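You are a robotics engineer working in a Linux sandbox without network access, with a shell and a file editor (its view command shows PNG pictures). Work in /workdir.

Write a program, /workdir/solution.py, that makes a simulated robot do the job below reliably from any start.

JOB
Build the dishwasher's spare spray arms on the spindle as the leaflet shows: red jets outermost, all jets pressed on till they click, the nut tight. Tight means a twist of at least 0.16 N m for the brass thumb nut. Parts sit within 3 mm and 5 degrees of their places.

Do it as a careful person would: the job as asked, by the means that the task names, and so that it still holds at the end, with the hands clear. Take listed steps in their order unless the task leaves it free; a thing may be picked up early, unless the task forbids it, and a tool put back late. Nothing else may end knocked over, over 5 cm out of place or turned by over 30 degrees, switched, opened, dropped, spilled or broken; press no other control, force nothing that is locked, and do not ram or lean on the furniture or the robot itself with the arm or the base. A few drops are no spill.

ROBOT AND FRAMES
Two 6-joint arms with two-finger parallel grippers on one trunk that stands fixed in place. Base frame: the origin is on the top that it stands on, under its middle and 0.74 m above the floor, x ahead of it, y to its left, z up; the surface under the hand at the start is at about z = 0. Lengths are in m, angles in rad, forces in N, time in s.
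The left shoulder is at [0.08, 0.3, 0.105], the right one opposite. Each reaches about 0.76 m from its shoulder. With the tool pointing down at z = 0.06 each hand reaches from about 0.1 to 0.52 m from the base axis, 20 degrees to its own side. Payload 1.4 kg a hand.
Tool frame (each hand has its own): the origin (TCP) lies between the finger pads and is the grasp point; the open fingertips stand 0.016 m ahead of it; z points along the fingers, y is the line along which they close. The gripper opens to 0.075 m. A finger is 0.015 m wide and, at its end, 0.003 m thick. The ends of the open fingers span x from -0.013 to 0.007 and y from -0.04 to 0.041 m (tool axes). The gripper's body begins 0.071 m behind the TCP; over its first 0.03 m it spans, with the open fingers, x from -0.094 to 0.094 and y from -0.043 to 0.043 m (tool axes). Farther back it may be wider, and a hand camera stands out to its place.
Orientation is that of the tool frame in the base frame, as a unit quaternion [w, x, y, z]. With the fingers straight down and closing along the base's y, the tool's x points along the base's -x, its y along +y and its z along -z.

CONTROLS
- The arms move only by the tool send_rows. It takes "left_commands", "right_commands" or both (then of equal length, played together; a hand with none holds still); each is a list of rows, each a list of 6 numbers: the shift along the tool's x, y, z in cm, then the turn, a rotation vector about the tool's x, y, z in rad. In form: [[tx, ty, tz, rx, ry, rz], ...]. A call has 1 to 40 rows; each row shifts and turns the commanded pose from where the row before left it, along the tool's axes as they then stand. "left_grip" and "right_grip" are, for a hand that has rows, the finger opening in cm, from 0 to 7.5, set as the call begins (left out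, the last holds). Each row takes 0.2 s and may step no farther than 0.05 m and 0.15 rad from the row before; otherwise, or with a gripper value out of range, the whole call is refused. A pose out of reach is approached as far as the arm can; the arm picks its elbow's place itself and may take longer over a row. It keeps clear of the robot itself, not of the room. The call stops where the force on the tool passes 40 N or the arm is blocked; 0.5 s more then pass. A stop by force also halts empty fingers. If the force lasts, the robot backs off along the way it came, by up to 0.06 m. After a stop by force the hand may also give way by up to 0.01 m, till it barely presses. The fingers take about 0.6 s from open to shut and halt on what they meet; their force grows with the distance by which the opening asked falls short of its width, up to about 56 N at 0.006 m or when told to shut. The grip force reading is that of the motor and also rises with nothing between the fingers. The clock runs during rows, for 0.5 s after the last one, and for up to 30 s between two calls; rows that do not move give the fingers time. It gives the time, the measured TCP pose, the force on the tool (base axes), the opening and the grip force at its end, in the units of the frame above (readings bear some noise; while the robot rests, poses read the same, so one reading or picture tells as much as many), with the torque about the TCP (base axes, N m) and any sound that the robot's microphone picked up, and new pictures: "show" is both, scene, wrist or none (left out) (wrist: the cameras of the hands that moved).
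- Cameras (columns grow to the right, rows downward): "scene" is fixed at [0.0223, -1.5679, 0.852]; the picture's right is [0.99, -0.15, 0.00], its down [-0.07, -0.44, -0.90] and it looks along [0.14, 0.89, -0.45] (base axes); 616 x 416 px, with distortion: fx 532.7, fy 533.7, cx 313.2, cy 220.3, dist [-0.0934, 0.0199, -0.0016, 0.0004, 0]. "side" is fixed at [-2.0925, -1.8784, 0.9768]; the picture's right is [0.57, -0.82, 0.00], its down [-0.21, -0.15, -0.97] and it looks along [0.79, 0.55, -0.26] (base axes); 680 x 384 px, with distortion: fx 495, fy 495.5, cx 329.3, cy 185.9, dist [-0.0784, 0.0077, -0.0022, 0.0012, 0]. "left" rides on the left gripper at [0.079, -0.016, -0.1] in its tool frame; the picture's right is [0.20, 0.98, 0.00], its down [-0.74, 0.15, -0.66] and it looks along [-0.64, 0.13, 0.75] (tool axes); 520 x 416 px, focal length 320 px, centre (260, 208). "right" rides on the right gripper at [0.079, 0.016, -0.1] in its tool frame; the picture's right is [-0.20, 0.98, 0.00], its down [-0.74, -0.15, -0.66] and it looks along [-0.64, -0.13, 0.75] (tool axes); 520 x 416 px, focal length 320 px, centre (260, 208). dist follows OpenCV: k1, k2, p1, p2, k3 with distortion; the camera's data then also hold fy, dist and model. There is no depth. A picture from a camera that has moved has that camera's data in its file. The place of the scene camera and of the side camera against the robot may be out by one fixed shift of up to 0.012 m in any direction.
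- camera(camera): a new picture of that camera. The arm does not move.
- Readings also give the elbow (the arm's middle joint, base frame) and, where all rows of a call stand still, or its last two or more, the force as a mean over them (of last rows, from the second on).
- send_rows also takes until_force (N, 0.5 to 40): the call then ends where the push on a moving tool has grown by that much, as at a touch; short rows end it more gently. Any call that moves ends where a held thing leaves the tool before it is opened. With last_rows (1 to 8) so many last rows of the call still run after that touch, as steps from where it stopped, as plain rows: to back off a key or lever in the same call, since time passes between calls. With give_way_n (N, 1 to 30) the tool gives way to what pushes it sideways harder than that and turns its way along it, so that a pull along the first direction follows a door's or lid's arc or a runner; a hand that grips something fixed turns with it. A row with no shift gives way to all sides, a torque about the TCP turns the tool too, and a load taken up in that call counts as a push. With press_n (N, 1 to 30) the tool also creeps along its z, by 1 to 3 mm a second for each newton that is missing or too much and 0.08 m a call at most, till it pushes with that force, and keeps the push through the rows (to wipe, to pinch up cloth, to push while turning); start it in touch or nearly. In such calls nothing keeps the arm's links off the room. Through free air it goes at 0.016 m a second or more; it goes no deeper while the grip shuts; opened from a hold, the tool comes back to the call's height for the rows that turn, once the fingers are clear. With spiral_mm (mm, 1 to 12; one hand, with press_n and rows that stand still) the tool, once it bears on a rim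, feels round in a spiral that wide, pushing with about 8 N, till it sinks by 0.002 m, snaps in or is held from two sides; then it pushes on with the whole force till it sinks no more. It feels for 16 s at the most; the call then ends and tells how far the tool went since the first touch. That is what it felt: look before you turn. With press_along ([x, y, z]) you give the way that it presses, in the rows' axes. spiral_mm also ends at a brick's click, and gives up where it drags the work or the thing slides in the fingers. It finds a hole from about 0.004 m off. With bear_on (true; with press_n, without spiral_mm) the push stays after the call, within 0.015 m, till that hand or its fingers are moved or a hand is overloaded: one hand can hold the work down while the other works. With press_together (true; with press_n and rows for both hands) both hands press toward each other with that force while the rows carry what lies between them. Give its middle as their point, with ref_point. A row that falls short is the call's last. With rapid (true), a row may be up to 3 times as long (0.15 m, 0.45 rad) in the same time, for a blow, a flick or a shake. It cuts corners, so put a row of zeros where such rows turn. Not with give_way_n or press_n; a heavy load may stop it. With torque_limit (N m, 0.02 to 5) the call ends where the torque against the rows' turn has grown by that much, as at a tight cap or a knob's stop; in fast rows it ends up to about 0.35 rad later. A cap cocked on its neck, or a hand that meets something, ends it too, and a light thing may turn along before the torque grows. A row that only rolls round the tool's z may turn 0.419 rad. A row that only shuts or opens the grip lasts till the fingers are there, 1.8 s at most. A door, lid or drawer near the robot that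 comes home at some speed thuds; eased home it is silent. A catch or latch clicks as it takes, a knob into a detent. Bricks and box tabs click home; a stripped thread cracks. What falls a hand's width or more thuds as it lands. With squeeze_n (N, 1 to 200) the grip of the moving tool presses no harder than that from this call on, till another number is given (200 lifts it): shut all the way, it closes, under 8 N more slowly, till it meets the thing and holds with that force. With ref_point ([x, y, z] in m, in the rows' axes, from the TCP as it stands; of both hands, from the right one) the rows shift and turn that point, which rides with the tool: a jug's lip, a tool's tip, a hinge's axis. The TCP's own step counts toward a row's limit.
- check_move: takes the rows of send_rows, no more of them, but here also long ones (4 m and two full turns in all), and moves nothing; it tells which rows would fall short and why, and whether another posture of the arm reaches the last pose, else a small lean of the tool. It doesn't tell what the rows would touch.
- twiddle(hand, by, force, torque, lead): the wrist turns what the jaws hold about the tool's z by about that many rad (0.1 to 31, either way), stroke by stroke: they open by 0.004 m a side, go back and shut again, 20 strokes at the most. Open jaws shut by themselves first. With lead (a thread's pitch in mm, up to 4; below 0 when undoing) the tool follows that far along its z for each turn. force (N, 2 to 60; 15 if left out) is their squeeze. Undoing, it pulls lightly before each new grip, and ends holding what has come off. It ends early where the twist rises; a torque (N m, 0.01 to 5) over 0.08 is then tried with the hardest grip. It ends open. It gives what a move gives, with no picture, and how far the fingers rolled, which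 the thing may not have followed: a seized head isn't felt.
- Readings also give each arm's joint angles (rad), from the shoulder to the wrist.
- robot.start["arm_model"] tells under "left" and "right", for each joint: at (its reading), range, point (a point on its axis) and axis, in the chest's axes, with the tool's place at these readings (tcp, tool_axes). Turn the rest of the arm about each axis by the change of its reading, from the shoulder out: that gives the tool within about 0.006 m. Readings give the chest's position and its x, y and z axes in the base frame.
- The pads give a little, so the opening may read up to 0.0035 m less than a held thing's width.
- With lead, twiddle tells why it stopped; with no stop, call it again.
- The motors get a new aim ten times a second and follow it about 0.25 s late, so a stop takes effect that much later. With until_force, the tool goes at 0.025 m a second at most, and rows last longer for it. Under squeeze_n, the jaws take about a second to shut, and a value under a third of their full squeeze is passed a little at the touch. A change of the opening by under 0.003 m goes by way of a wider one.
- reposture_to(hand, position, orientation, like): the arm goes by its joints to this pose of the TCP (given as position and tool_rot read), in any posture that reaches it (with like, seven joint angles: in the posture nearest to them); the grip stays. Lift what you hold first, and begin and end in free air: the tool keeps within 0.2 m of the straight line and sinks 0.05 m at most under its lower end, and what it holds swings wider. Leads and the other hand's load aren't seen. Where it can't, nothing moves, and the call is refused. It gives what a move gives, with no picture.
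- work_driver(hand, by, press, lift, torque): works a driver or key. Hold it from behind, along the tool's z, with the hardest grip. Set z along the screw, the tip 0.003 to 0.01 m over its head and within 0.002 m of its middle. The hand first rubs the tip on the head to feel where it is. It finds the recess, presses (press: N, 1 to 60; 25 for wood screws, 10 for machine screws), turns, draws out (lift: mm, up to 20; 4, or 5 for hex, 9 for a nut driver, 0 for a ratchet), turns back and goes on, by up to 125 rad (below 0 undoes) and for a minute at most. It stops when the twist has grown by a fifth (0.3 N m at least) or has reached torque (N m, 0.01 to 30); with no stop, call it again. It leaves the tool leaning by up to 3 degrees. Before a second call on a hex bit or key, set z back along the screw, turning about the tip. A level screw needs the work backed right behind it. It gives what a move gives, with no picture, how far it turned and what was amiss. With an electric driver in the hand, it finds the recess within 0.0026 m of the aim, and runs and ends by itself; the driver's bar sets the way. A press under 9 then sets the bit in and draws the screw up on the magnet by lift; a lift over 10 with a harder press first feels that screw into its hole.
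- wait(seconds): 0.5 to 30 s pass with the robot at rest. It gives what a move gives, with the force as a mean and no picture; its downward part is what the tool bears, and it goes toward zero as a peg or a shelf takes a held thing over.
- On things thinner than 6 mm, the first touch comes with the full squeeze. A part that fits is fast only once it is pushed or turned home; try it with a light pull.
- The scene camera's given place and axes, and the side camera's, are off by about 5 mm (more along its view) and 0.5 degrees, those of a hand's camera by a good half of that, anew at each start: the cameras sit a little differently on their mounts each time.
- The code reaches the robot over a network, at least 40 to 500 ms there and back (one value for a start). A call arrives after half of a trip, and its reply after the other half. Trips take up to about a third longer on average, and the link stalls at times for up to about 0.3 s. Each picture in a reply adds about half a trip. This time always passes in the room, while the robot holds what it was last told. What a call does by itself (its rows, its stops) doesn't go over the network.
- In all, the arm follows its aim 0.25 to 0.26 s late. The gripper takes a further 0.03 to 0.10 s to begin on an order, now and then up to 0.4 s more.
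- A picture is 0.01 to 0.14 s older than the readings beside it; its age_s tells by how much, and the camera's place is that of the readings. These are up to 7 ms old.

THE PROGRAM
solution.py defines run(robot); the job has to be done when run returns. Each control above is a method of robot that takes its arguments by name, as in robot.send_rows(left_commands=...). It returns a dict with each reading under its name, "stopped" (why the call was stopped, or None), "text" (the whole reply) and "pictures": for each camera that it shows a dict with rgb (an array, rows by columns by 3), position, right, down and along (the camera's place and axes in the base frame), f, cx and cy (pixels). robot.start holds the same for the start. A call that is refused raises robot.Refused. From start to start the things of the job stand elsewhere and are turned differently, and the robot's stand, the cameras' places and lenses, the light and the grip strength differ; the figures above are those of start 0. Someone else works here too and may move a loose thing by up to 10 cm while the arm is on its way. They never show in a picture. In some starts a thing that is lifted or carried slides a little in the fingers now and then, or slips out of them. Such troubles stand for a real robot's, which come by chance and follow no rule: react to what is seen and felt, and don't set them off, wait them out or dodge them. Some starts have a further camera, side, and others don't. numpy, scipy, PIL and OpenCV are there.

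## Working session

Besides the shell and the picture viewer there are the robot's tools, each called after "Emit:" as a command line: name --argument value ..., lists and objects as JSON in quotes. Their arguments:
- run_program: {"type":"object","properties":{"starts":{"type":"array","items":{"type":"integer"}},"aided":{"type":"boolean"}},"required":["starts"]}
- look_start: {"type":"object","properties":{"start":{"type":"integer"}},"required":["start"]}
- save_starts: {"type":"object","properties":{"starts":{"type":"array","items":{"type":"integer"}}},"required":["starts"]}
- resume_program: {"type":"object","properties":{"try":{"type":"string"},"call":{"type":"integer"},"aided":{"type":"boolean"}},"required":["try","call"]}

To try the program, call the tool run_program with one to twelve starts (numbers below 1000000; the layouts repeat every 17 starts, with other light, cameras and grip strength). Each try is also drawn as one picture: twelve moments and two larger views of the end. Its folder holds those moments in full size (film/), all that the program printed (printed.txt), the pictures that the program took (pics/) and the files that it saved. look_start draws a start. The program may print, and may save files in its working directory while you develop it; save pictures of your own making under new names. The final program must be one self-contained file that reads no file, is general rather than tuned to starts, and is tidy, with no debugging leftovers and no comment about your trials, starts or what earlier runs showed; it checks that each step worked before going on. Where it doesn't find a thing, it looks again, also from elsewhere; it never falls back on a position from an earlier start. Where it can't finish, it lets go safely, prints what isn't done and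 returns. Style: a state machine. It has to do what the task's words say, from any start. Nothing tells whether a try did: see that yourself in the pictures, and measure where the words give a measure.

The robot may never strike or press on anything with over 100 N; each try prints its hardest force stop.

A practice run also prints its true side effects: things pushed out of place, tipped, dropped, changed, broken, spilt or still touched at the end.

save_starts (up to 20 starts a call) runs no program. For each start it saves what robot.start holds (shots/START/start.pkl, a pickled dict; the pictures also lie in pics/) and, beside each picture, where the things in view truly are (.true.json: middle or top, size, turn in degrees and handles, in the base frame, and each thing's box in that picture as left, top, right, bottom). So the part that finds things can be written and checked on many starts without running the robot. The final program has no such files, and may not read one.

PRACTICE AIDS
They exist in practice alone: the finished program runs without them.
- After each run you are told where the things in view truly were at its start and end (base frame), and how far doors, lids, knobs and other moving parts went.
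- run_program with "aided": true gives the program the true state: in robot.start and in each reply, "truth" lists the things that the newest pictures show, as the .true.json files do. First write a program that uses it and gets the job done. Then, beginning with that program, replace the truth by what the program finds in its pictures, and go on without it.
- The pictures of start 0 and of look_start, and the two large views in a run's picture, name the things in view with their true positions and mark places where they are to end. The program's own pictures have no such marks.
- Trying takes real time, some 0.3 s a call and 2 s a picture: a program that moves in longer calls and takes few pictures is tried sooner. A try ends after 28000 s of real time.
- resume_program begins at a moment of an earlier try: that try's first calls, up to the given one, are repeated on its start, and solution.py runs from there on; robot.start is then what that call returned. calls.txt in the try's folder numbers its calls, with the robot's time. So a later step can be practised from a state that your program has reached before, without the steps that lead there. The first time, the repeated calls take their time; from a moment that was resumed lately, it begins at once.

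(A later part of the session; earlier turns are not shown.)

```bash
cd /workdir && cat src/e_bench.py
```

```text
# ---------------------------------------------------------------------------- the map of the bench

# The work place, measured from the spindle: the leaflet on its easel, the wall, and the
# stretch of bench between the neighbouring kits.
LEAFLET_FOOT, LEAFLET_HALF_WIDTH, LEAFLET_HEIGHT, LEAFLET_LEAN = 0.149, 0.213, 0.27, np.radians(29)
WALL = 0.355
OWN_STRETCH = (-0.535, 0.385)
# Their room, as blocks that are open to the back: front, right, left, height and lean of the front.
NEIGHBOURS = ((-0.18, 0.395, 9, 0.07, 0), (-0.14, 0.57, 9, 0.14, 0), (0.149, 0.51, 9, 0.27, LEAFLET_LEAN),
              (-0.3, -9, -0.56, 0.12, 0), (0.06, -9, -0.58, 0.27, LEAFLET_LEAN))
BENCH_GRID = np.array(list(product(np.arange(-0.36, 0.34, 0.02), np.arange(-0.52, 0.38, 0.02), [0.015])))
MAT_GRID = np.stack(np.meshgrid(np.arange(-125, 126), np.arange(-225, 226), 0, indexing="ij"), -1)[:, :, 0] * 0.002
PIXELS = 320                     # about the focal length: turns bearings into pixels


@dataclass(eq=False)
class Sighting:
    """The middle of a thing's top (or a point `lift` above it) in one picture."""
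    kind: Kind
    hand: Hand
    joints: np.ndarray
    bearing: np.ndarray
    quality: float
    yaw: float = 0.0
    lift: float = 0.0

    @classmethod
    def of(cls, shot, kind, pixel, quality, yaw=0.0, lift=0.0):
        return cls(kind, shot.hand, shot.joints, (pixel - shot.centre) / shot.focal, quality, yaw, lift)

    def at_height(self, z):
        place, axes = self.hand.camera(self.joints)
        ray = axes @ [*self.bearing, 1]
        return place + ray * (z - place[2]) / min(ray[2], -1e-3)


@dataclass(eq=False)
class Thing:
    """A loose part, or the spindle."""
    kind: Kind
    top: np.ndarray
    yaw: float = 0.0
    sightings: list = field(default_factory=list)
    misses: int = 0

    @property
    def foot(self):
        return self.top - self.kind.height * UP

    @property
    def present(self):
        return self.misses < min(2, len(self.sightings))

    @property
    def score(self):
        return sum(sighting.quality for sighting in self.sightings)

    def seen_in(self, joints):
        return any(sighting.joints is joints for sighting in self.sightings)

    def overlaps(self, other):
        least = 0.025 if self.kind is other.kind else 0.7 * (self.kind.radius + other.kind.radius)
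        return np.linalg.norm((self.top - other.top)[:2]) < least


def part_corners(kind, foot, axes):
    """Points on a part's outside; `axes` has its bar's direction first and its axis last."""
    rim = kind.radius * level(np.linspace(0, 2 * np.pi, 12, endpoint=False))
    points = [rim, rim + kind.height * UP]
    if kind.is_arm:
        length = np.linspace(-kind.half_length, kind.half_length, 25)
        points.append(list(product(length, (-kind.half_width, kind.half_width), (0, kind.height))))
    return foot + np.concatenate(points) @ axes.T


class Bench:
    """Where everything is. Each picture also refines the calibration of the hand that took it."""

    def __init__(self, hands):
        self.hands = hands
        self.things = []
        self.fingertips = {}
        self.spindle = None
        self.mat = None
        self.stack = []          # the kinds that are on the spindle, from the lowest
        self.proud = 0.0         # how far the nut still stands above its seat
        self.yaws = {}           # of the arms on the spindle
        self.jets = {}           # (arm, nipple): the kind of jet that is on it
        self.arms_seen = []      # the arms on the spindle that the last picture showed
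        self.unseen = np.ones(len(BENCH_GRID))

    # -- what is known

    def axis(self, z):
        return np.array([*self.spindle.top[:2], z])

    def stack_sections(self):
        """The parts on the spindle as cylinders: radius, from, to."""
        feet = [kind.seat + self.proud * (kind is NUT) for kind in self.stack]
        return [(kind.radius, foot, foot + kind.height) for kind, foot in zip(self.stack, feet)]

    def nipple(self, arm, distance, yaw=None):
        """The top of a nipple of an arm on the spindle."""
        return self.axis(arm.seat + arm.height) + distance * level(self.yaws[arm] if yaw is None else yaw)

    def loose(self, kind=None):
        """The loose parts, the surest first. Of two that overlap, only the surer one counts."""
        kept = []
        for thing in sorted((t for t in self.things if t.present), key=lambda t: (t.misses, -t.score)):
            if not any(thing.overlaps(other) for other in kept):
                kept.append(thing)
        return [t for t in kept if t.kind is not SPINDLE and kind in (None, t.kind)]

    def strike_off(self, thing):
        """A thing is gone from its place, and so are any doubles of it."""
        for other in self.things:
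            if other.overlaps(thing) and other is not self.spindle:
                other.misses = np.inf

    def missing(self, kind):
        """How many of this kind are still to be built in."""
        return kind.count - (self.stack + list(self.jets.values())).count(kind)

    def astray(self, arm):
        """The turn that would bring an arm on the spindle to the leaflet's direction."""
        return wrap(WANTED_YAW[arm] - self.yaws[arm], np.pi)

    def foreseen(self, kind):
        """The bench as it should be when this kind's turn has come."""
        later = copy(self)
        earlier = PARTS[:PARTS.index(kind)]
        later.things = [thing for thing in self.things if thing.kind not in earlier]
        later.stack = [k for k in earlier if not k.is_jet]
        later.yaws = {k: self.yaws[k] + self.astray(k) if k in self.yaws else WANTED_YAW[k] for k in earlier if k.is_arm}
        later.jets = {**self.jets, **{place: k for k in earlier if k.is_jet for place in JET_PLACES[k]}}
        return later

    def inside_mat(self, point):
        """How far this point lies within the mat, and the way across the nearest edge."""
        gaps = np.r_[point[:2] - self.mat[0], self.mat[1] - point[:2]]
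        return gaps.min(), gaps.argmin() * np.pi / 2

    def leans(self, thing):
        """Whether a small part stands aslant, half on the mat's edge."""
        return not thing.kind.is_arm and -thing.kind.radius - 0.001 < self.inside_mat(thing.top)[0] < 0.0015

    def support(self, thing):
        """The height that a thing's foot should have where it lies, and the doubt of that."""
        if thing.kind is SPINDLE:
            return MAT, 0.0002
        if self.mat is None:
            return 0.002, 0.002
        if thing.kind.is_arm:
            ends = [self.inside_mat(thing.top + side * thing.kind.half_length * level(thing.yaw))[0] for side in (-1, 0, 1)]
            lies_on, lies_off = ends[1] > 0.004, max(ends) < -0.02
        else:
            inside = self.inside_mat(thing.top)[0]
            lies_on, lies_off = inside > 0.003, inside < -thing.kind.radius - 0.003
        return (MAT, 0.0003) if lies_on else (0.0, 0.0003) if lies_off else (0.002, 0.0012)

    # -- taking in pictures

    def detect(self, shot, held=None):
        """All sightings in one picture. It is left masked by what hides the bench."""
        shot.prepare()
        if held is not None:
            shot.hide(held)
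        kinds, found = [RING, WIDE, BUSH, THIN, NUT], []
        if self.spindle is None:
            kinds.append(SPINDLE)
        else:
            found += self.sight_spindle(shot)
            self.hide_spindle(shot)
            self.track_arms(shot)
            self.hide_arms_and_leaflet(shot)
            kinds = [kind for kind in kinds if kind not in self.stack]
        seeds = [(t.kind, t.top) for t in self.things if t.present and t.kind in kinds and shot.sees(shot.project(t.top))]
        for kind, top, _ in round_candidates(shot, kinds):
            if not any(k is kind and np.linalg.norm(shot.project(top) - shot.project(t)) < 3 for k, t in seeds):
                seeds.append((kind, top))
        fits = [(kind, find_round(shot, kind, top, 0.003)) for kind, top in seeds]
        taken = []
        for kind, (pixel, quality, yaw) in sorted(((k, f) for k, f in fits if f), key=lambda fit: -fit[1][1]):
            if all(np.linalg.norm(pixel - other) > 10 for other in taken):
                taken.append(pixel)
                found.append(Sighting.of(shot, kind, pixel, quality, yaw))
        return found + [Sighting.of(shot, kind, pixel, 0.8) for kind, pixel, _ in find_jets(shot)]

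    def sight_spindle(self, shot):
        """The spindle, by its base or by the uppermost part on it."""
        sections = [*SPINDLE_SECTIONS[:2], *self.stack_sections()]
        points, tangents = outline(shot, self.axis(0), sections + [(0.0067, sections[-1][2], 0.099)])
        low, high = (0.0, 0.03) if not self.stack else (sections[-1][1] + 0.004, sections[-1][2] + 1e-4)
        chosen = (points[:, 2] > low) & (points[:, 2] < high)
        anchor = self.axis(0.012 if not self.stack else high)
        fitted, quality = trace(shot, points[chosen], tangents[chosen], anchor, 0.004, 0.02)
        if quality < 0.55 or shot.steepness(anchor) < 0.4:
            return []
        return [Sighting.of(shot, SPINDLE, shot.project(fitted), quality, lift=anchor[2] - self.spindle.top[2])]

    def track_arms(self, shot):
        """The arms turn freely on the spindle, so every picture of them tells their yaw anew."""
        self.arms_seen = []
        for arm, yaw in self.yaws.items():
            top = self.axis(arm.seat + arm.height)
            for span, needed in ((10, 0.45), (90, 0.6)):
                found, score = bar_yaw(shot, arm, top, yaw + np.radians(np.arange(-span, span, span / 90 + 0.2)))
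                others = [abs(wrap(found - y, np.pi)) for k, y in self.yaws.items() if k is not arm]
                if score > needed and abs(found - yaw) < np.radians(span - 1) and (span == 10 or min(others, default=1) > 0.3):
                    self.yaws[arm] = found
                    self.arms_seen.append(arm)
                    break

    def hide_spindle(self, shot):
        for radius, low, high in [*SPINDLE_SECTIONS[1:], *self.stack_sections()]:
            shot.hide(np.vstack([circle(self.axis(z), radius + 0.001, count=12)[0] for z in (low, high)]))

    def hide_arms_and_leaflet(self, shot):
        across, up = np.meshgrid(np.linspace(-1, 1, 9) * LEAFLET_HALF_WIDTH, np.linspace(0, LEAFLET_HEIGHT, 9))
        shot.hide(self.axis(0) + np.stack([LEAFLET_FOOT + up * np.tan(LEAFLET_LEAN), across, up], -1).reshape(-1, 3))
        for arm, yaw in self.yaws.items():
            corners = product(np.linspace(-1, 1, 13) * arm.half_length, np.array([-1, 1]) * (arm.half_width + 0.005),
                              (arm.seat, arm.seat + arm.height + 0.008))
            shot.hide(self.axis(0) + np.array(list(corners)) @ rotation(yaw * UP).T)

    def note(self, sighting, gate):
        """Books a sighting with the nearest thing of its kind, or as a new thing."""
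        if sighting.kind is SPINDLE and self.spindle is not None:
            self.spindle.sightings.append(sighting)
            return
        top = sighting.at_height(sighting.kind.height + 0.002)
        if self.spindle is not None:
            x, y, _ = top - self.spindle.top
            if x > WALL or not OWN_STRETCH[0] < y < OWN_STRETCH[1]:
                return
        near = [(np.linalg.norm(sighting.at_height(t.top[2]) - t.top), t) for t in self.things
                if t.kind is sighting.kind and t.misses < np.inf and not t.seen_in(sighting.joints)]
        distance, thing = min(near, key=lambda pair: pair[0], default=(np.inf, None))
        if distance > gate:
            thing = Thing(sighting.kind, top)
            self.things.append(thing)
        thing.sightings.append(sighting)
        thing.misses = 0
        thing.top[:2] += (sighting.at_height(thing.top[2]) - thing.top)[:2] / len(thing.sightings)
        yaws = np.array([s.yaw for s in thing.sightings[-9:]])
        thing.yaw = yaws[::-1][np.abs(wrap(yaws[::-1, None] - yaws, np.pi)).sum(1).argmin()]

    def observe(self, shot, held=None, adjust=True):
        """Books what a picture shows, and what it should have shown but doesn't."""
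        for sighting in self.detect(shot, held):
            top = sighting.at_height(0.015)
            self.note(sighting, 0.003 + 0.009 * np.linalg.norm(top - shot.place) / max(shot.steepness(top), 0.3))
        for thing in self.loose():
            if shot.shows(circle(thing.top, thing.kind.radius + 0.01)[0]).all() and not thing.seen_in(shot.joints):
                thing.misses += 1
        self.unseen[shot.shows(self.axis(0) + BENCH_GRID)] *= 0.2
        if adjust:
            self.adjust(2)

    def survey(self, shots):
        """Builds the map from the first pictures. True if they show the spindle."""
        for hand in self.hands:
            self.fingertips[hand] = find_fingertips([s for s in shots if s.hand is hand])
            if self.fingertips[hand] is not None:
                self.fingertips[hand] = (self.fingertips[hand] - shots[0].centre) / shots[0].focal
        self.things, sightings = [], []
        for shot in shots:
            sightings += self.detect(shot)
            shot.forget()
        for gate, with_jets in ((0.09, False), (0.04, False), (0.02, True), (0.012, True), (0.008, True)):
            self.things = []
            for sighting in sorted(sightings, key=lambda s: -s.quality):
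                if with_jets or not sighting.kind.is_jet:
                    self.note(sighting, gate)
            self.adjust(5, looseness=gate / 0.006)
        self.spindle = max((t for t in self.things if t.kind is SPINDLE), key=lambda t: t.score, default=None)
        if self.spindle is None or len(self.spindle.sightings) < 3:
            self.spindle = None
            return False
        self.things, self.spindle.sightings = [self.spindle], []
        votes = 0
        for shot in shots:
            self.observe(shot, adjust=False)
            votes = votes + self.mat_votes(shot)
            shot.forget()
        self.fit_mat(votes)
        self.adjust(4)
        return True

    def mat_votes(self, shot):
        points = self.axis(MAT) + MAT_GRID
        pixels = shot.project(points)
        return (shot.sees(pixels) & (shot.steepness(points) > 0.6)) * np.where(is_mat(sample(shot.rgb, pixels)), 3, -1)

    def fit_mat(self, votes):
        """The mat's edges: going out from the spindle, where the votes for its colour end."""
        edges = []
        for profile in (votes[:, 75:-75].sum(1), votes[75:-75].sum(0)):
            middle = len(profile) // 2
            edges.append([-np.cumsum(profile[middle::-1]).argmax() - 0.5, np.cumsum(profile[middle:]).argmax() + 0.5])
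        self.mat = self.spindle.top[:2] + 0.002 * np.array(edges).T

    # -- least squares over all sightings

    def hand_misfit(self, hand, error, joints, points, bearings):
        """How badly a calibration explains a hand's sightings (in pixels), its fingertips and its first pose."""
        place, axes = hand.camera(joints, error)
        local = np.einsum("ni,nij->nj", points - place, axes)
        misfit = PIXELS * (local[:, :2] / local[:, 2:] - bearings)
        home = hand.chain.home
        priors = [error / ERROR_SPREAD, (hand.pose(home + hand.bending(home), error)[0] - hand.chain.tcp) / 0.003]
        if self.fingertips.get(hand) is not None:
            mount, turn = hand.camera_in_tool(error)
            tips = (FINGERTIPS - mount) @ turn
            priors.append(2 * PIXELS * (tips[:, :2] / tips[:, 2:] - self.fingertips[hand]).ravel())
        slopes = PIXELS * (axes[:, :, :2].swapaxes(1, 2) - local[:, :2, None] / local[:, 2:, None] * axes[:, None, :, 2])
        return misfit, np.concatenate(priors), slopes / local[:, 2:, None]

    def adjust(self, rounds, looseness=1.0):
        """Fits both hands' calibrations and all things' places to all sightings."""
        things, size = [t for t in self.things if t.sightings], len(ERROR_SPREAD)
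        first = size * len(self.hands)
        for _ in range(rounds):
            normal, right = np.diag(np.r_[np.zeros(first), np.full(3 * len(things), 100.0)]), np.zeros(first + 3 * len(things))
            for i, thing in enumerate(things):
                height, doubt = self.support(thing)
                normal[first + 3 * i + 2, first + 3 * i + 2] += doubt ** -2
                right[first + 3 * i + 2] += (height - thing.foot[2]) * doubt ** -2
            for h, hand in enumerate(self.hands):
                own = [(i, s) for i, thing in enumerate(things) for s in thing.sightings if s.hand is hand]
                data = (np.reshape([s.joints for _, s in own], (-1, 6)),
                        np.reshape([things[i].top + s.lift * UP for i, s in own], (-1, 3)),
                        np.reshape([s.bearing for _, s in own], (-1, 2)))
                misfit, priors, slopes = self.hand_misfit(hand, hand.error, *data)
                spread = looseness * np.array([0.6 if s.kind.is_jet else 1.0 for _, s in own])[:, None]
                weight = 1 / np.sqrt(spread ** 2 + 0.3 * (misfit ** 2).sum(1, keepdims=True))
                values = np.r_[(misfit * weight).ravel(), priors]
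                matrix = np.zeros((len(values), len(right)))
                for j, nudge in enumerate(1e-6 * np.eye(size)):
                    other, other_priors, _ = self.hand_misfit(hand, hand.error + nudge, *data)
                    matrix[:, size * h + j] = 1e6 * (np.r_[(other * weight).ravel(), other_priors] - values)
                for n, (i, _) in enumerate(own):
                    matrix[2 * n:2 * n + 2, first + 3 * i:first + 3 * i + 3] = slopes[n] * weight[n]
                normal += matrix.T @ matrix
                right -= matrix.T @ values
            step = np.linalg.solve(normal, right)
            for h, hand in enumerate(self.hands):
                hand.error = hand.error + step[size * h:size * (h + 1)]
            for thing, shift in zip(things, step[first:].reshape(-1, 3)):
                thing.top = thing.top + shift
```

```bash
cd /workdir && cat src/f_plan.py
```

```text
# ---------------------------------------------------------------------------- keeping clear

class Body:
    """A hand, and the part in it, as balls."""
    WRIST = np.array([(-0.105, 0, -0.165), (-0.044, 0, -0.19), (-0.044, 0, -0.24)])   # tool frame, at no roll

    def __init__(self, hand, opening, hold=None):
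        x, z, thickness = polyline(FINGER, np.array([0.007, 0.007, 1])).T
        balls = [np.c_[x, side * (opening / 2 + share * thickness), z, 0 * x] for side in (-1, 1) for share in (0, 1)]
        balls.append(list(product(np.linspace(-0.082, -0.006, 6), np.linspace(-0.03, 0.03, 4), [-0.084], [0.014])))
        camera = hand.mount[0] - 0.015 * hand.mount[1][:, 2]
        balls.append(np.insert(np.linspace([-0.01, 0, -0.12], camera, 9), 3, 0.009, axis=1))
        balls.append([(*camera, 0.021), (-0.044, 0, -0.11, 0.036), (-0.044, 0, -0.15, 0.036)])
        if hold is not None:
            balls.append(np.insert(hold.corners(), 3, 0.003, axis=1))
        balls = np.concatenate(balls)
        self.hand, self.centres, self.sizes = hand, balls[:, :3], np.r_[balls[:, 3], [0.043] * len(self.WRIST)]

    def at(self, joints):
        pieces = []
        for centres, angles in ((self.centres, joints), (self.WRIST, joints * [1, 1, 1, 1, 1, 0])):
            position, axes = self.hand.planned(angles)
            pieces.append(position[..., None, :] + centres @ axes.swapaxes(-1, -2))
        return np.concatenate(pieces, -2), self.sizes


class Obstacles:
    """All that a hand may hit, taken as solid down to the bench; so the way straight up is always free."""

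    def __init__(self, bench, hand, without=None, yaws=None):
        self.prisms = []
        for thing in bench.loose():
            if thing is not without:
                self.add_part(thing.kind, thing.top, thing.yaw)
        self.add(bench.axis(0.009), 0.045)
        self.add(bench.axis(0.029), 0.021)
        self.add(bench.axis(SPINDLE_TIP), 0.0067)
        for kind, (_, _, top) in zip(bench.stack, bench.stack_sections()):
            if kind is without:
                continue
            yaw = (yaws or bench.yaws).get(kind, 0.0)
            self.add_part(kind, bench.axis(top), yaw)
            for (arm, distance), jet in bench.jets.items():
                if arm is kind:
                    self.add(bench.nipple(arm, distance, yaw) + (jet.height - NIPPLE) * UP, jet.radius)
        self.add((0, 0, 0.08), 0.05)
        self.add((-0.01, 0, 0.8), 0.03)
        for other in bench.hands:
            x, y, _ = other.chain.shoulder
            self.add((x, y, 0.012), 0.04, (0, 0.075))
            self.add((x, y, 0.16 if other is hand else 0.5), 0.05 if other is hand else 0.08)
        self.prisms = np.array(self.prisms, np.float32)
        self.origin = bench.axis(0)
        self.blocks = [(LEAFLET_FOOT, -LEAFLET_HALF_WIDTH, LEAFLET_HALF_WIDTH, LEAFLET_HEIGHT, LEAFLET_LEAN),
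                       (WALL, -9, 9, 9, 0), *NEIGHBOURS]

    def add(self, top, radius, half=(0, 0)):
        """An upright prism: all within `radius` of the line from top - half to top + half."""
        self.prisms.append((*top, radius, *half[:2]))

    def add_part(self, kind, top, yaw):
        self.add(top, kind.radius)
        if kind.is_arm:
            self.add(top - NIPPLE * UP, kind.half_width, (kind.half_length - kind.half_width / 2) * level(yaw))
            self.add(top, 0.004, kind.nipples[-1] * level(yaw))

    @staticmethod
    def outside(*gaps):
        """The distance to a corner, from the distances beyond its faces."""
        return np.sqrt(sum(np.maximum(gap, 0) ** 2 for gap in gaps)) + np.minimum(np.maximum.reduce(gaps), 0)

    def covers(self, thing):
        """Whether something taller than the loose parts stands over a thing, so that it can't be lifted."""
        nearby = copy(self)
        nearby.blocks = []
        return nearby.clearance(part_corners(thing.kind, thing.foot, rotation(thing.yaw * UP)), 0.006, lift=0.036) < 0

    def clearance(self, centres, sizes, floor=False, lift=0.0):
        """For each set of balls, how near they come to anything, up to 0.05 m."""
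        x, y, z = np.ascontiguousarray(np.moveaxis(centres + lift * UP, -1, 0), np.float32)
        sizes = np.float32(sizes)
        low, high = ([extreme(a + sign * (sizes + 0.05), initial=-sign * 9) for a in (x, y, z)]
                     for extreme, sign in ((np.min, -1), (np.max, 1)))
        nearest = z - MAT if floor else np.full_like(z, 9)
        for px, py, top, radius, hx, hy in self.prisms:
            if top > low[2] and low[0] < px + abs(hx) + radius and px - abs(hx) - radius < high[0] \
                    and low[1] < py + abs(hy) + radius and py - abs(hy) - radius < high[1]:
                dx, dy = x - px, y - py
                share = np.clip((dx * hx + dy * hy) / (hx * hx + hy * hy + np.float32(1e-12)), -1, 1)
                dx, dy = dx - share * hx, dy - share * hy
                nearest = np.minimum(nearest, self.outside(np.sqrt(dx * dx + dy * dy) - radius, z - top))
        x, y = x - np.float32(self.origin[0]), y - np.float32(self.origin[1])
        for front, right, left, height, lean in self.blocks:
            before = (front - x) * float(np.cos(lean)) + z * float(np.sin(lean))
            nearest = np.minimum(nearest, self.outside(before, np.maximum(right - y, y - left), z - height))
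        return np.minimum((nearest - sizes).min(-1), 0.05)


def column(body, obstacles, position, axes, seed=None):
    """Postures from a pose straight up, till the hand is well clear or can go no higher."""
    joints, room = body.hand.solve(position + np.arange(13)[:, None] * 0.01 * UP, np.broadcast_to(axes, (13, 3, 3)), seed)
    enough = (obstacles.clearance(*body.at(joints), floor=True) > 0.03)[:-1] | (room[1:] < 0.03)
    return joints[:np.append(enough, True).argmax() + 1]


def route(body, obstacles, start, end):
    """Corners of a clear way between two postures, by way of raised ones. None if there is none."""
    chain = body.hand.chain

    def raised(joints):
        steps = [amount * np.array([0, *way, 0, 0]) for amount in (0.12, 0.25, 0.4, 0.6)
                 for way in ((-1, 0, 0), (-1, 0, 1), (-1, 0.7, 0), (0, -1, 1))]
        return [joints] + [np.clip(joints + step, chain.low + 0.05, chain.high - 0.05) for step in steps]

    def gaps(path):
        return obstacles.clearance(*body.at(path), floor=True)

    def cost(a, b, least):
        clear = gaps(polyline([a, b], 0.035))
        crowding = np.sum(np.maximum(0.03 - clear, 0) ** 2) / 0.02 ** 2
        return np.linalg.norm(b - a) + crowding if clear.min() > least else np.inf

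    lows = [min(0.006, gaps(joints) - 0.002) for joints in (start, end)]
    outs, ins = ([(cost(joints, via, least), via) for via in raised(joints)] for joints, least in zip((start, end), lows))
    best, way = np.inf, None
    pairs = [(first + second, np.linalg.norm(a - b), a, b) for first, a in outs for second, b in ins]
    for ends, length, a, b in sorted(pairs, key=lambda pair: pair[0] + pair[1]):
        if ends + length > best - 0.05 or ends == np.inf:
            break
        total = ends + cost(a, b, min(lows))
        if total < best:
            best, way = total, [start, a, b, end]
    return way


# ---------------------------------------------------------------------------- choosing grasps

GRASP_POINT = np.array([0.0, 0.0, 0.014])     # near the fingers' ends; it goes on the part's axis
TILTS = (0.0, 0.15, 0.3, 0.45, 0.6, 0.72, 0.8)
YAWS = np.radians(np.arange(0, 360, 15))
STROKE = 6                                    # of the nut, in steps of YAWS
HOVER = 0.04
ROOMY, SNUG = 0.014, 0.008                    # how much wider than a part the fingers open


@dataclass(eq=False)
class Hold:
    """How a part sits in a hand: its foot and its axes in the tool frame."""
    kind: Kind
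    foot: np.ndarray
    axes: np.ndarray
    tilt: float

    @classmethod
    def planned(cls, kind, tilt, skew=0.0, higher=0.0, outward=0.0):
        tool = tool_axes(skew, tilt)
        height = kind.grip + higher + 0.007 * abs(np.sin(tilt)) + 0.002 * np.cos(tilt)
        return cls(kind, GRASP_POINT - np.array([outward, 0, height]) @ tool, tool.T, tilt)

    @property
    def tilt_cost(self):
        return 0.8 * self.tilt ** 2 + 4 * max(self.tilt - 0.55, 0)

    def tool_pose(self, foot, yaw):
        """Where the tool has to be for the part to stand upright there."""
        axes = rotation(np.multiply.outer(yaw, UP)) @ self.axes.T
        return foot - axes @ self.foot, axes

    def yaw(self, axes):
        """How the part is turned while the tool has these axes."""
        bar = axes @ self.axes[:, 0]
        return np.arctan2(bar[1], bar[0])

    def corners(self):
        return part_corners(self.kind, self.foot, self.axes)


@dataclass(eq=False)
class Goal:
    """Where a part's foot is to go, and from how far above it is lowered."""
    foot: np.ndarray
    hover: float
    yaw: float = None        # wanted of an arm
    nipple: tuple = None     # (arm, distance) for a jet
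    aside: bool = False      # only put down on the mat


@dataclass(eq=False)
class Plan:
    cost: float
    hand: Hand
    thing: Thing
    goal: Goal
    hold: Hold
    opening: float
    pick_yaw: float
    place_yaw: float


def goals_for(bench, kind):
    if kind.is_jet:
        return [Goal(bench.nipple(*place) - NIPPLE * UP, NIPPLE + 0.016, nipple=place)
                for place in JET_PLACES[kind] if place not in bench.jets]
    return [Goal(bench.axis(kind.seat), SPINDLE_TIP + 0.013 - kind.seat, WANTED_YAW.get(kind))]


def postures(hand, holds, foot, yaws, hover):
    """For each hold at each yaw: the joints, and a cost that is infinite where the hand can't be there and above."""
    position, axes = (np.array(part) for part in zip(*(hold.tool_pose(foot, yaws) for hold in holds)))
    joints, costs = np.zeros(position.shape[:2] + (6,)), np.full(position.shape[:2], np.inf)
    away = position - hand.chain.shoulder
    distance = np.linalg.norm(away[..., :2], axis=-1)
    near = (distance < 0.68) & (np.abs(wrap(heading_of(axes) - np.arctan2(away[..., 1], away[..., 0]))) < 2.3)
    if near.any():
        both, room = hand.solve(np.stack([position[near], position[near] + hover * UP]), np.stack([axes[near]] * 2))
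        joints[near], room = both[0], room.min(0)
        strain = 0.04 * both[0, :, 5] ** 2 + 8 * np.maximum(distance[near] - 0.4, 0) ** 2 + 20 * np.maximum(0.17 - distance[near], 0)
        costs[near] = np.where(room > 0.035, 0.02 / np.maximum(room, 0.035) + strain, np.inf)
    return joints, costs


def with_crowding(joints, costs, body, obstacles, lift=0.0):
    """These costs, raised where the hand comes near something and infinite where it would touch."""
    costs, reached = costs.copy(), costs < np.inf
    clear = obstacles.clearance(*body.at(joints[reached]), lift=lift)
    costs[reached] += np.where(clear > 0.0025, (0.008 / np.maximum(clear, 0.0025)) ** 2, np.inf)
    return costs


def grasps(kind):
    return list(product(TILTS, (-0.4, -0.2, 0.0, 0.2, 0.4) if kind.is_arm else (0.0,)))


class Picks:
    """The ways in which one hand could pick one thing up."""

    def __init__(self, bench, hand, thing):
        self.bench, self.hand, self.thing = bench, hand, thing
        kind, self.yaws = thing.kind, YAWS
        inside, across_edge = bench.inside_mat(thing.top)
        if kind.is_arm:
            self.yaws = thing.yaw + np.array([0, np.pi])
        elif bench.leans(thing):     # closing across the edge, the pads set it nearly upright
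            self.yaws = across_edge + np.pi / 2 + np.add.outer([0, np.pi], [-0.25, 0, 0.25]).ravel()
        higher = max(0.0, MAT - thing.foot[2]) if inside > -kind.radius - 0.015 else 0.0
        self.styles = [(0.0, higher, ROOMY), (1.0, higher, SNUG)]
        if not kind.is_jet and kind is not RING:
            self.styles.append((1.0, 0.011 - kind.grip, ROOMY))
        self.holds = {higher: [Hold.planned(kind, tilt, skew, higher) for tilt, skew in grasps(kind)]
                      for _, higher, _ in self.styles}
        self.postures = {higher: postures(hand, holds, thing.foot, self.yaws, HOVER) for higher, holds in self.holds.items()}

    def hidden(self, joints, obstacles):
        """Whether something stands between the thing and the camera, while the hand is above it."""
        camera = self.hand.camera(joints)[0] + HOVER * UP
        line = self.thing.top + np.linspace(0.1, 0.9, 17)[:, None] * (camera - self.thing.top)[..., None, :]
        return obstacles.clearance(line, 0.008) < 0

    def options(self, arm_yaws=None):
        """For each grasp the best way: its cost, the hold, the opening and the yaw."""
        thing, obstacles = self.thing, Obstacles(self.bench, self.hand, self.thing, arm_yaws)
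        covered = obstacles.covers(thing)
        options = []
        for extra, higher, gap in self.styles:
            opening = 2 * thing.kind.radius + gap
            costs = with_crowding(*self.postures[higher], Body(self.hand, opening), obstacles) + (np.inf if covered else extra)
            costs = costs + 2 * self.hidden(self.postures[higher][0], obstacles)
            options.append([(row.min() + hold.tilt_cost, hold, opening, self.yaws[row.argmin()])
                            for row, hold in zip(costs, self.holds[higher])])
        return [min(styles, key=lambda option: option[0]) for styles in zip(*options)]


def place_options(bench, hand, holds, goal, without=None):
    """For each hold: the cost of bringing the part to a goal so, and the best yaw."""
    kind = holds[0].kind
    yaws = YAWS + (goal.yaw or 0.0)
    costs = with_crowding(*postures(hand, holds, goal.foot, yaws, goal.hover), Body(hand, 2 * kind.radius + ROOMY),
                          Obstacles(bench, hand, without), 0.0 if goal.aside else 0.008)
    if goal.yaw is not None:
        astray = np.abs(wrap(YAWS, np.pi))
        costs = costs + np.where(astray < 0.01, 0, np.inf if goal.aside else 3 + 2 * astray)
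    if kind is NUT and not goal.aside:
        costs = np.max([np.roll(costs, step, axis=1) for step in range(STROKE + 1)], axis=0)
    return [(row.min(), yaws[row.argmin()]) for row in costs]


def carries(bench, things, goals):
    """The best plan for each thing to each goal, by one hand; its cost is infinite if there is none."""
    holds = [Hold.planned(things[0].kind, tilt, skew) for tilt, skew in grasps(things[0].kind)]
    plans = {}
    for hand in bench.hands:
        picks = {thing: Picks(bench, hand, thing).options() for thing in things}
        for goal in goals:
            places = place_options(bench, hand, holds, goal, things[0] if len(things) == 1 else None)
            for thing in things:
                options = [Plan(first + second, hand, thing, goal, *pick, place_yaw)
                           for (first, *pick), (second, place_yaw) in zip(picks[thing], places)]
                plans[thing, goal] = min(options + [plans.get((thing, goal), options[0])], key=lambda plan: plan.cost)
    return plans


def plan_fitting(bench, things, goals):
    """The first carry of the best pairing of things with goals."""
    plans = carries(bench, things, goals)
    count = min(len(things), len(goals))
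    pairings = [[plans[pair] for pair in zip(chosen, order)]
                for chosen in combinations(things, count) for order in permutations(goals, count)]
    return min(min(pairings, key=lambda pairing: sum(min(plan.cost, 30) for plan in pairing)), key=lambda plan: plan.cost)


def free_spots(bench, kind, without=None):
    """Goals on the mat with room around them, now and when the kind's turn comes; the handiest first."""
    xs, ys = (np.arange(low + 0.025, high - 0.025, 0.025) for low, high in bench.mat.T)
    spots = np.array(list(product(xs, ys, [MAT])))
    yaw = np.pi / 2 if kind.is_arm else 0.0
    corners = part_corners(kind, spots[:, None], rotation(yaw * UP))
    room = np.min([Obstacles(state, bench.hands[0], without).clearance(corners, 0.0)
                   for state in (bench, bench.foreseen(kind))], axis=0)
    reach = np.array([np.linalg.norm((spots - hand.chain.shoulder)[:, :2], axis=1) for hand in bench.hands])
    crowded = np.maximum(0.13 - np.linalg.norm(spots - bench.axis(MAT), axis=1), 0)
    goals = []
    for i in np.argsort(np.maximum(reach.max(0), 0.45) + np.maximum(reach.min(0), 0.36) + 2 * crowded - 5 * room):
        if room[i] > 0.015 and all(np.linalg.norm(spots[i] - goal.foot) > 0.04 for goal in goals):
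            goals.append(Goal(spots[i], HOVER, yaw if kind.is_arm else None, aside=True))
    return goals


def plan_relay(bench, thing, nipple=None):
    """A carry to a spot from which a hand can take the thing on to its place, when its turn comes."""
    later = bench.foreseen(thing.kind)
    later.things = [other for other in later.things if other is not thing]
    goals = [goal for goal in goals_for(later, thing.kind) if nipple in (None, goal.nipple)]
    best = None
    for spot in free_spots(bench, thing.kind, thing)[:8]:
        first = carries(bench, [thing], [spot])[thing, spot]
        if first.cost < np.inf:
            there = Thing(thing.kind, spot.foot + thing.kind.height * UP, spot.yaw or 0.0)
            second = min(plan.cost for plan in carries(later, [there], goals).values())
            first.cost += second
            if best is None or first.cost < best.cost:
                best = first
            if second < 1.3:
                break
    return best if best is not None and best.cost < np.inf else None


def plan_turn(bench, arm, angle):
    """A hand and a hold for turning an arm on the spindle between loosely closed fingers."""
    places = (np.array(arm.nipples[1:]) + arm.nipples[:-1]) / 2
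    holds = [Hold.planned(arm, tilt, skew, outward=outward)
             for tilt in TILTS for skew in (0.0, np.pi) for outward in places if outward]
    yaws = bench.yaws[arm] + np.linspace(0, angle, 5)
    options = []
    for hand in bench.hands:
        costs = with_crowding(*postures(hand, holds, bench.axis(arm.seat), yaws, 0.03),
                              Body(hand, 2 * arm.half_width + ROOMY), Obstacles(bench, hand, arm))
        options += [(row.max() + hold.tilt_cost, hand, hold) for row, hold in zip(costs, holds)]
    cost, hand, hold = min(options, key=lambda option: option[0])
    return (hand, hold) if cost < np.inf else None


def plan_unblocking(bench, things):
    """Turns of the arms on the spindle that let a hand get at one of these things, or None."""
    angles = np.radians([0, 20, -20, 40, -40, 65, -65, 90])
    picks = [Picks(bench, hand, thing) for hand in bench.hands for thing in things]
    best, least = None, np.inf
    for turns in sorted(product(angles, repeat=len(bench.yaws)), key=lambda t: np.abs(t).sum() + np.count_nonzero(t))[1:]:
        effort = 2 * (np.abs(turns).sum() + np.count_nonzero(turns))
        if effort > least:
            break
        yaws = {arm: yaw + turn for (arm, yaw), turn in zip(bench.yaws.items(), turns)}
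        cost = effort + min(option[0] for ways in picks for option in ways.options(yaws))
        if cost < least:
            best, least = yaws, cost
    return best


def plan_view(bench, window, points, weights, seed):
    """Of many random postures, the clear one whose picture should show the most of these points."""
    low, high = [-1.6, -0.6, 0.5, 0.6, 1.1, -1.9], [1.6, 1.2, 2.2, 1.45, 2.0, 1.9]
    joints = np.random.default_rng(seed).uniform(low, high, (1500, 6))
    options = []
    for hand in bench.hands:
        place, axes = hand.camera(joints)
        handy = np.flatnonzero((axes[:, 2, 2] < -0.55) & (place[:, 2] > 0.17) & (place[:, 2] < 0.36))
        gains = [weights @ replace(window[hand], place=place[i], axes=axes[i]).shows(points) for i in handy]
        best = handy[np.argsort(gains)[::-1][:60]]
        obstacles = Obstacles(bench, hand)
        for i in best[obstacles.clearance(*Body(hand, OPEN).at(joints[best]), floor=True) > 0.035][:10]:
            shown = np.flatnonzero(replace(window[hand], place=place[i], axes=axes[i]).shows(points))
            lines = points[shown, None] + np.linspace(0.12, 0.8, 12)[:, None] * (place[i] - points[shown, None])
            options.append((weights[shown] @ (obstacles.clearance(lines, 0.0) > 0), hand, joints[i]))
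    return max(options, key=lambda option: option[0])[1:] if options else None
```

```bash
cd /workdir && head -290 src/g_job.py
```

```text
# ---------------------------------------------------------------------------- the job

# Joint postures that together show the bench in reach of a hand; the last is out of the other's way.
SURVEY = np.array([
    [0.0, -0.4, 2.0, 1.1, 1.2, -1.3], [0.8, 0.0, 1.7, 1.4, 1.9, -1.6], [0.7, -0.1, 1.8, 1.35, 1.6, 0.0],
    [0.7, -0.6, 2.1, 1.1, 1.9, 1.2], [0.9, 0.4, 1.0, 1.4, 1.9, 0.9], [0.4, 0.4, 1.2, 1.3, 1.4, 1.3],
    [0.4, 0.2, 1.4, 1.4, 1.3, 1.7], [0.7, 0.2, 1.4, 1.3, 1.2, 1.8], [0.6, -0.1, 1.6, 1.4, 1.3, 1.9],
    [0.3, -0.3, 1.9, 1.4, 1.2, 1.5], [-0.2, 0.0, 1.7, 1.3, 1.1, 1.4], [-0.5, 0.4, 1.1, 1.2, 1.2, 1.8],
    [-0.6, 0.2, 1.1, 1.4, 1.2, 1.9], [-0.7, 0.1, 1.4, 1.4, 1.2, 1.8], [-1.1, -0.3, 1.9, 1.4, 1.1, 1.7],
    [-1.0, -0.2, 1.7, 1.4, 1.2, 1.3], [-1.3, -0.4, 2.0, 1.4, 1.3, 1.8], [-1.4, -0.1, 1.8, 1.4, 1.3, 1.0],
    [-0.9, -0.2, 1.8, 1.4, 1.57, 0.0]])
PARK = SURVEY[-1]
JOINT_STEP = 0.14
AWKWARD = 2.5            # a carry that costs more is better made by way of a free spot
# Where a jet is sent till it clicks: height over its seat and shift along the bar. The soft arm makes
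# about 0.5 N of each millimetre. The sweeps find a nipple that was missed; the last steps lift it off again.
PRESSING = np.array([(-2, 0), (-6, 0), (-10, 0), (-14, 0), (-4, 0), (-4, 6), (-4, -6), (-4, 0), (-10, 0), (-16, 0),
                     (-4, 0), (-4, 9), (-4, -9), (-4, 0), (-12, 0), (-18, 0), (-24, 0),
                     (-8, 0), (0, 0), (4, 0), (8, 0), (12, 0)]) * 1e-3


class Stuck(Exception):
    """The job can't go on."""


class Job:
    """The state machine. Each state is a method that returns the next one."""

    def __init__(self, robot):
        self.robot = robot
        self.hands = [Hand(robot, side) for side in ("right", "left")]
        self.bench = Bench(self.hands)
        self.hand = self.hands[0]        # the one at work
        self.window = {}                 # for each hand, a picture masked by its open fingers only
        self.plan = None
        self.hold = None                 # of the part in the hand
        self.cleared = set()             # things that need no moving aside
        self.doubted = []                # places where a hand came and did not see its part
        self.wanted = None               # weights over the bench of where to search
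        self.turning = None
        self.nut_seat = None             # where the hand has to take the nut's foot
        self.lead = np.zeros(3)          # how far the hand is sent beyond it
        self.tight = False
        self.tries = Counter()

    def run(self):
        state = self.survey
        while state is not None:
            try:
                state = state()
            except (Halted, self.robot.Refused) as reason:
                print("stopped:", reason)
                state = self.recover if state != self.give_up else None
            except Stuck as reason:
                print("can't go on:", reason)
                state = self.give_up if state != self.give_up else None
        undone = [kind.name for kind in PARTS if self.bench.missing(kind)] + ["tightening the nut"] * (not self.tight)
        print("not done: " + ", ".join(undone) if undone else "done")

    @property
    def step(self):
        return len(self.bench.stack) + len(self.bench.jets)

    @property
    def nut(self):
        """Where the nut's foot is, on the thread."""
        return self.nut_seat + self.bench.proud * UP

    def count(self, what, most):
        """Counts a try at something, within the present step of the leaflet."""
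        key = what, self.step
        self.tries[key] += 1
        if self.tries[key] > most:
            raise Stuck(f"too many tries at {what}")
        return self.tries[key]

    # -- moving and looking

    def use(self, hand):
        """Makes this the hand at work, with the other one out of its way."""
        if hand is not self.hand:
            self.park()
            self.hand = hand

    def park(self):
        if np.abs(self.hand.aim - PARK).max() > 0.01:
            self.travel(joints=PARK, opening=OPEN)

    def travel(self, pose=None, joints=None, opening=None):
        """Takes the hand up, across, and down to a pose (or to a posture in the open)."""
        hand, obstacles = self.hand, Obstacles(self.bench, self.hand)
        up = column(Body(hand, hand.opening, self.hold), obstacles, *hand.planned(hand.aim), hand.aim)
        body = Body(hand, hand.opening if opening is None else opening, self.hold)
        corners = route(body, obstacles, up[-1], joints if pose is None else column(body, obstacles, *pose)[-1])
        if corners is None:
            raise Halted("no clear way")
        if len(up) > 1:
            hand.glide(up[1:])
        hand.sag = hand.sag / 2
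        legs = [polyline([a, b], JOINT_STEP) for a, b in zip(corners, corners[1:]) if a is not b]
        path = np.vstack([np.vstack([leg, leg[-1]]) for leg in legs])
        hand.follow(path, rest=1, opening=opening)
        hand.anchor()
        if pose is not None:
            hand.settle(*pose, sideways=0.004, upright=0.003, tries=2, spacing=0.01)

    def held_corners(self):
        position, axes = self.hand.now()
        return None if self.hold is None else position + self.hold.corners() @ axes.T

    def look(self):
        shot = self.hand.shot()
        self.bench.observe(shot, self.held_corners())
        return shot.locate()

    def look_at(self, points, weights):
        """Takes a picture from where it shows the most of these points."""
        view = plan_view(self.bench, self.window, points, weights, self.count("looking", 60))
        if view is None:
            raise Stuck("no place to look from")
        self.use(view[0])
        self.travel(joints=view[1], opening=OPEN)
        return self.look()

    def rise(self, opening):
        """Lets go, and goes straight up as far as is needed and possible."""
        hand = self.hand
        hand.grip(opening)
        self.hold = None
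        hand.glide(column(Body(hand, opening), Obstacles(self.bench, hand), *hand.planned(hand.aim), hand.aim), 6)

    def measure_hold(self, shot, loose):
        """Corrects the hold by where a picture shows the part. Gives the shift, or None if it doesn't sit as it should."""
        hold, kind = self.hold, self.hold.kind
        position, axes = self.hand.pose(shot.prepare().joints)
        upward, pivot = axes @ hold.axes[:, 2], position + axes @ GRASP_POINT
        top = position + axes @ hold.foot + kind.height * upward
        fitted, quality = trace_part(shot, kind, top, 0.006, upward, 0.03)
        swings = [] if kind.is_jet else [rotation(angle * axes[:, 1]) for angle in (-0.3, 0.3)]
        swung = [trace_part(shot, kind, pivot + turn @ (top - pivot), 0.006, turn @ upward, 0.03)[1] for turn in swings]
        if quality < 0.52 or max(swung, default=0) > quality + 0.03:
            return None
        shift = shot.shift_onto(shot.project(fitted), top, loose)
        hold.foot = hold.foot + shift @ axes
        hold.foot[1] = np.clip(hold.foot[1], -0.0008, 0.0008)
        if kind.is_arm:
            yaw = hold.yaw(axes)
            found, score = bar_yaw(shot, kind, top + shift, yaw + np.radians(np.arange(-20, 20, 0.4)))
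            if score > 0.4:
                hold.axes = hold.axes @ rotation((found - yaw) * UP)
        return shift

    def sight_goal(self, shot):
        """Where the held part's foot has to go, as this hand sees it from close by."""
        bench, goal = self.bench, self.plan.goal
        if goal.nipple:
            (arm, distance), top = goal.nipple, bench.nipple(*goal.nipple)
            pixel, swing = find_nipple(shot, arm, top), 15 * distance * level(bench.yaws[arm] + np.pi / 2)
            return top - NIPPLE * UP + (0 if pixel is None else shot.shift_onto(pixel, top, swing))
        foot, last = bench.axis(self.hold.kind.seat), bench.spindle.sightings[-1]
        if last.joints is not shot.joints:
            return foot
        return foot + shot.shift_onto(last.bearing * shot.focal + shot.centre, bench.spindle.top + last.lift * UP)

    def holds(self, kind):
        return -0.004 < self.hand.opening - 2 * kind.radius < 0.002

    def held_foot(self):
        position, axes = self.hand.now()
        return position + axes @ self.hold.foot

    def over_goal(self, height, offset=0.0):
        """The tool's pose that has the held part's foot this far above its goal."""
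        return self.hold.tool_pose(self.plan.goal.foot + height * UP + offset, self.plan.place_yaw)

    def rub(self, height, radius):
        """Sends the held part round its goal in a widening spiral, so that its hole finds what it bears on."""
        shares = np.linspace(0, 1, 32)[1:]
        offsets = radius * shares[:, None] * level(5 * np.pi * shares)
        self.hand.glide(self.hand.solve(*self.over_goal(height, offsets), self.hand.aim)[0])

    # -- states: finding out

    def survey(self):
        self.count("the survey", 3)
        for hand in self.hands:
            if np.abs(hand.aim - hand.chain.home).max() < 0.05:
                lifts = hand.now()[0] + np.array([[0, 0, 0.02], [0, 0, 0.04], [-0.01, 0, 0.06]])
                hand.follow(hand.solve(lifts, tool_axes(0.0, np.array([0.05, 0.2, 0.35])), hand.joints)[0])
                hand.anchor()
        self.hands[1].follow(polyline([self.hands[1].aim, PARK], JOINT_STEP))
        shots = []
        for hand in self.hands:
            for posture in SURVEY:
                hand.follow(polyline([hand.aim, posture], JOINT_STEP), rest=2)
                shots.append(hand.shot())
            self.window[hand] = copy(shots[-1]).prepare()
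            self.window[hand].clear = cv2.erode(self.window[hand].clear, np.ones((41, 41)), borderValue=0)
        return self.choose if self.bench.survey(shots) else self.survey

    def search(self):
        """Looks where a part is most likely to be, and wherever no picture has shown the bench yet."""
        points = self.bench.axis(0) + BENCH_GRID
        if self.wanted is None:
            self.wanted = self.bench.unseen + 0.02
            if self.doubted:
                self.wanted += 4 * np.exp(-(np.linalg.norm((points - self.doubted[-1])[:, :2], axis=1) / 0.1) ** 2)
            self.wanted *= (np.min([np.linalg.norm(points - h.chain.shoulder, axis=1) for h in self.hands], 0) < 0.66) & \
                (points[:, 0] > 0.03)
        shot = self.look_at(points, self.wanted)
        self.wanted *= np.where(shot.shows(points), 0.15, 1)
        self.wanted *= np.where(replace(self.window[self.hand], place=shot.place, axes=shot.axes).shows(points), 0.6, 1)
        return self.choose

    def choose(self):
        """Decides what comes next."""
        bench = self.bench
        kind = next((kind for kind in PARTS if bench.missing(kind)), None)
        if kind is None:
            return self.inspect if self.tight else self.reach_nut
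        if not bench.loose(kind):
            return self.search
        if kind is WIDE and any(len(bench.loose(k)) < bench.missing(k) for k in PARTS) and self.tries["stocktaking"] < 8:
            self.tries["stocktaking"] += 1
            return self.search
        self.wanted = None
        self.count("the " + kind.name, 40)
        if kind is WIDE and self.plan_clearing():
            return self.fetch
        tolerance = 0.035 if kind in (BUSH, NUT) else 0.15
        astray = [arm for arm in bench.yaws if abs(bench.astray(arm)) > tolerance and self.tries[arm, kind] < 4]
        later = bench.foreseen(kind) if astray else bench
        self.plan = plan_fitting(later, bench.loose(kind)[:bench.missing(kind)], goals_for(later, kind))
        leaning = bench.leans(self.plan.thing)
        if self.plan.cost > AWKWARD or leaning:
            relay = plan_relay(bench, self.plan.thing, self.plan.goal.nipple)
            if relay is not None and (relay.cost < self.plan.cost or leaning):
                self.plan = relay
                return self.fetch
        if self.plan.cost == np.inf:
            yaws = plan_unblocking(bench, [self.plan.thing])
            if yaws is None:
                raise Stuck(f"no hand can get at the {kind.name}")
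            self.turning = max(((arm, yaws[arm] - bench.yaws[arm]) for arm in yaws), key=lambda turn: abs(turn[1]))
            return self.turn_arm
        if astray:
            self.tries[astray[0], kind] += 1
            self.turning = astray[0], bench.astray(astray[0])
            return self.turn_arm
        return self.fetch

    def plan_clearing(self):
        """Plans to move aside a part that the arms would hinder once they are on. False if there is none."""
        for kind in PARTS[PARTS.index(WIDE) + 1:]:
            later = self.bench.foreseen(kind)
            things = [thing for thing in self.bench.loose(kind)[:kind.count] if thing not in self.cleared]
            plans = carries(later, things, goals_for(later, kind)) if things else {}
            for thing in things:
                cost = min(plan.cost for plan in plans.values() if plan.thing is thing)
                self.plan = plan_relay(self.bench, thing) if cost > AWKWARD else None
                if self.plan is not None and self.plan.cost < cost + 1:
                    return True
                self.cleared.add(thing)
        return False

    # -- states: carrying

    def fetch(self):
        """Goes above the part, and makes sure that it still lies there."""
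        plan, thing = self.plan, self.plan.thing
        self.use(plan.hand)
        top, yaw = thing.top.copy(), thing.yaw
        self.travel(plan.hold.tool_pose(thing.foot + HOVER * UP, plan.pick_yaw), opening=plan.opening)
        shot = self.look()
        if not thing.seen_in(shot.joints) and all(np.linalg.norm(top - place) > 0.01 for place in self.doubted):
            print(f"the {thing.kind.name} isn't where it was")
            self.doubted.append(top)
            self.bench.strike_off(thing)
            return self.choose
        joints = self.hand.solve(*plan.hold.tool_pose(thing.foot, plan.pick_yaw))[0]
        clear = Obstacles(self.bench, self.hand, thing).clearance(*Body(self.hand, plan.opening).at(joints))
        if np.linalg.norm(thing.top - top) > 0.005 or abs(wrap(thing.yaw - yaw, np.pi)) > 0.1 or clear < 0.001:
            return self.choose
        return self.grasp

    def grasp(self):
        hand, plan, thing = self.hand, self.plan, self.plan.thing
        position, axes = plan.hold.tool_pose(thing.foot, plan.pick_yaw)
```

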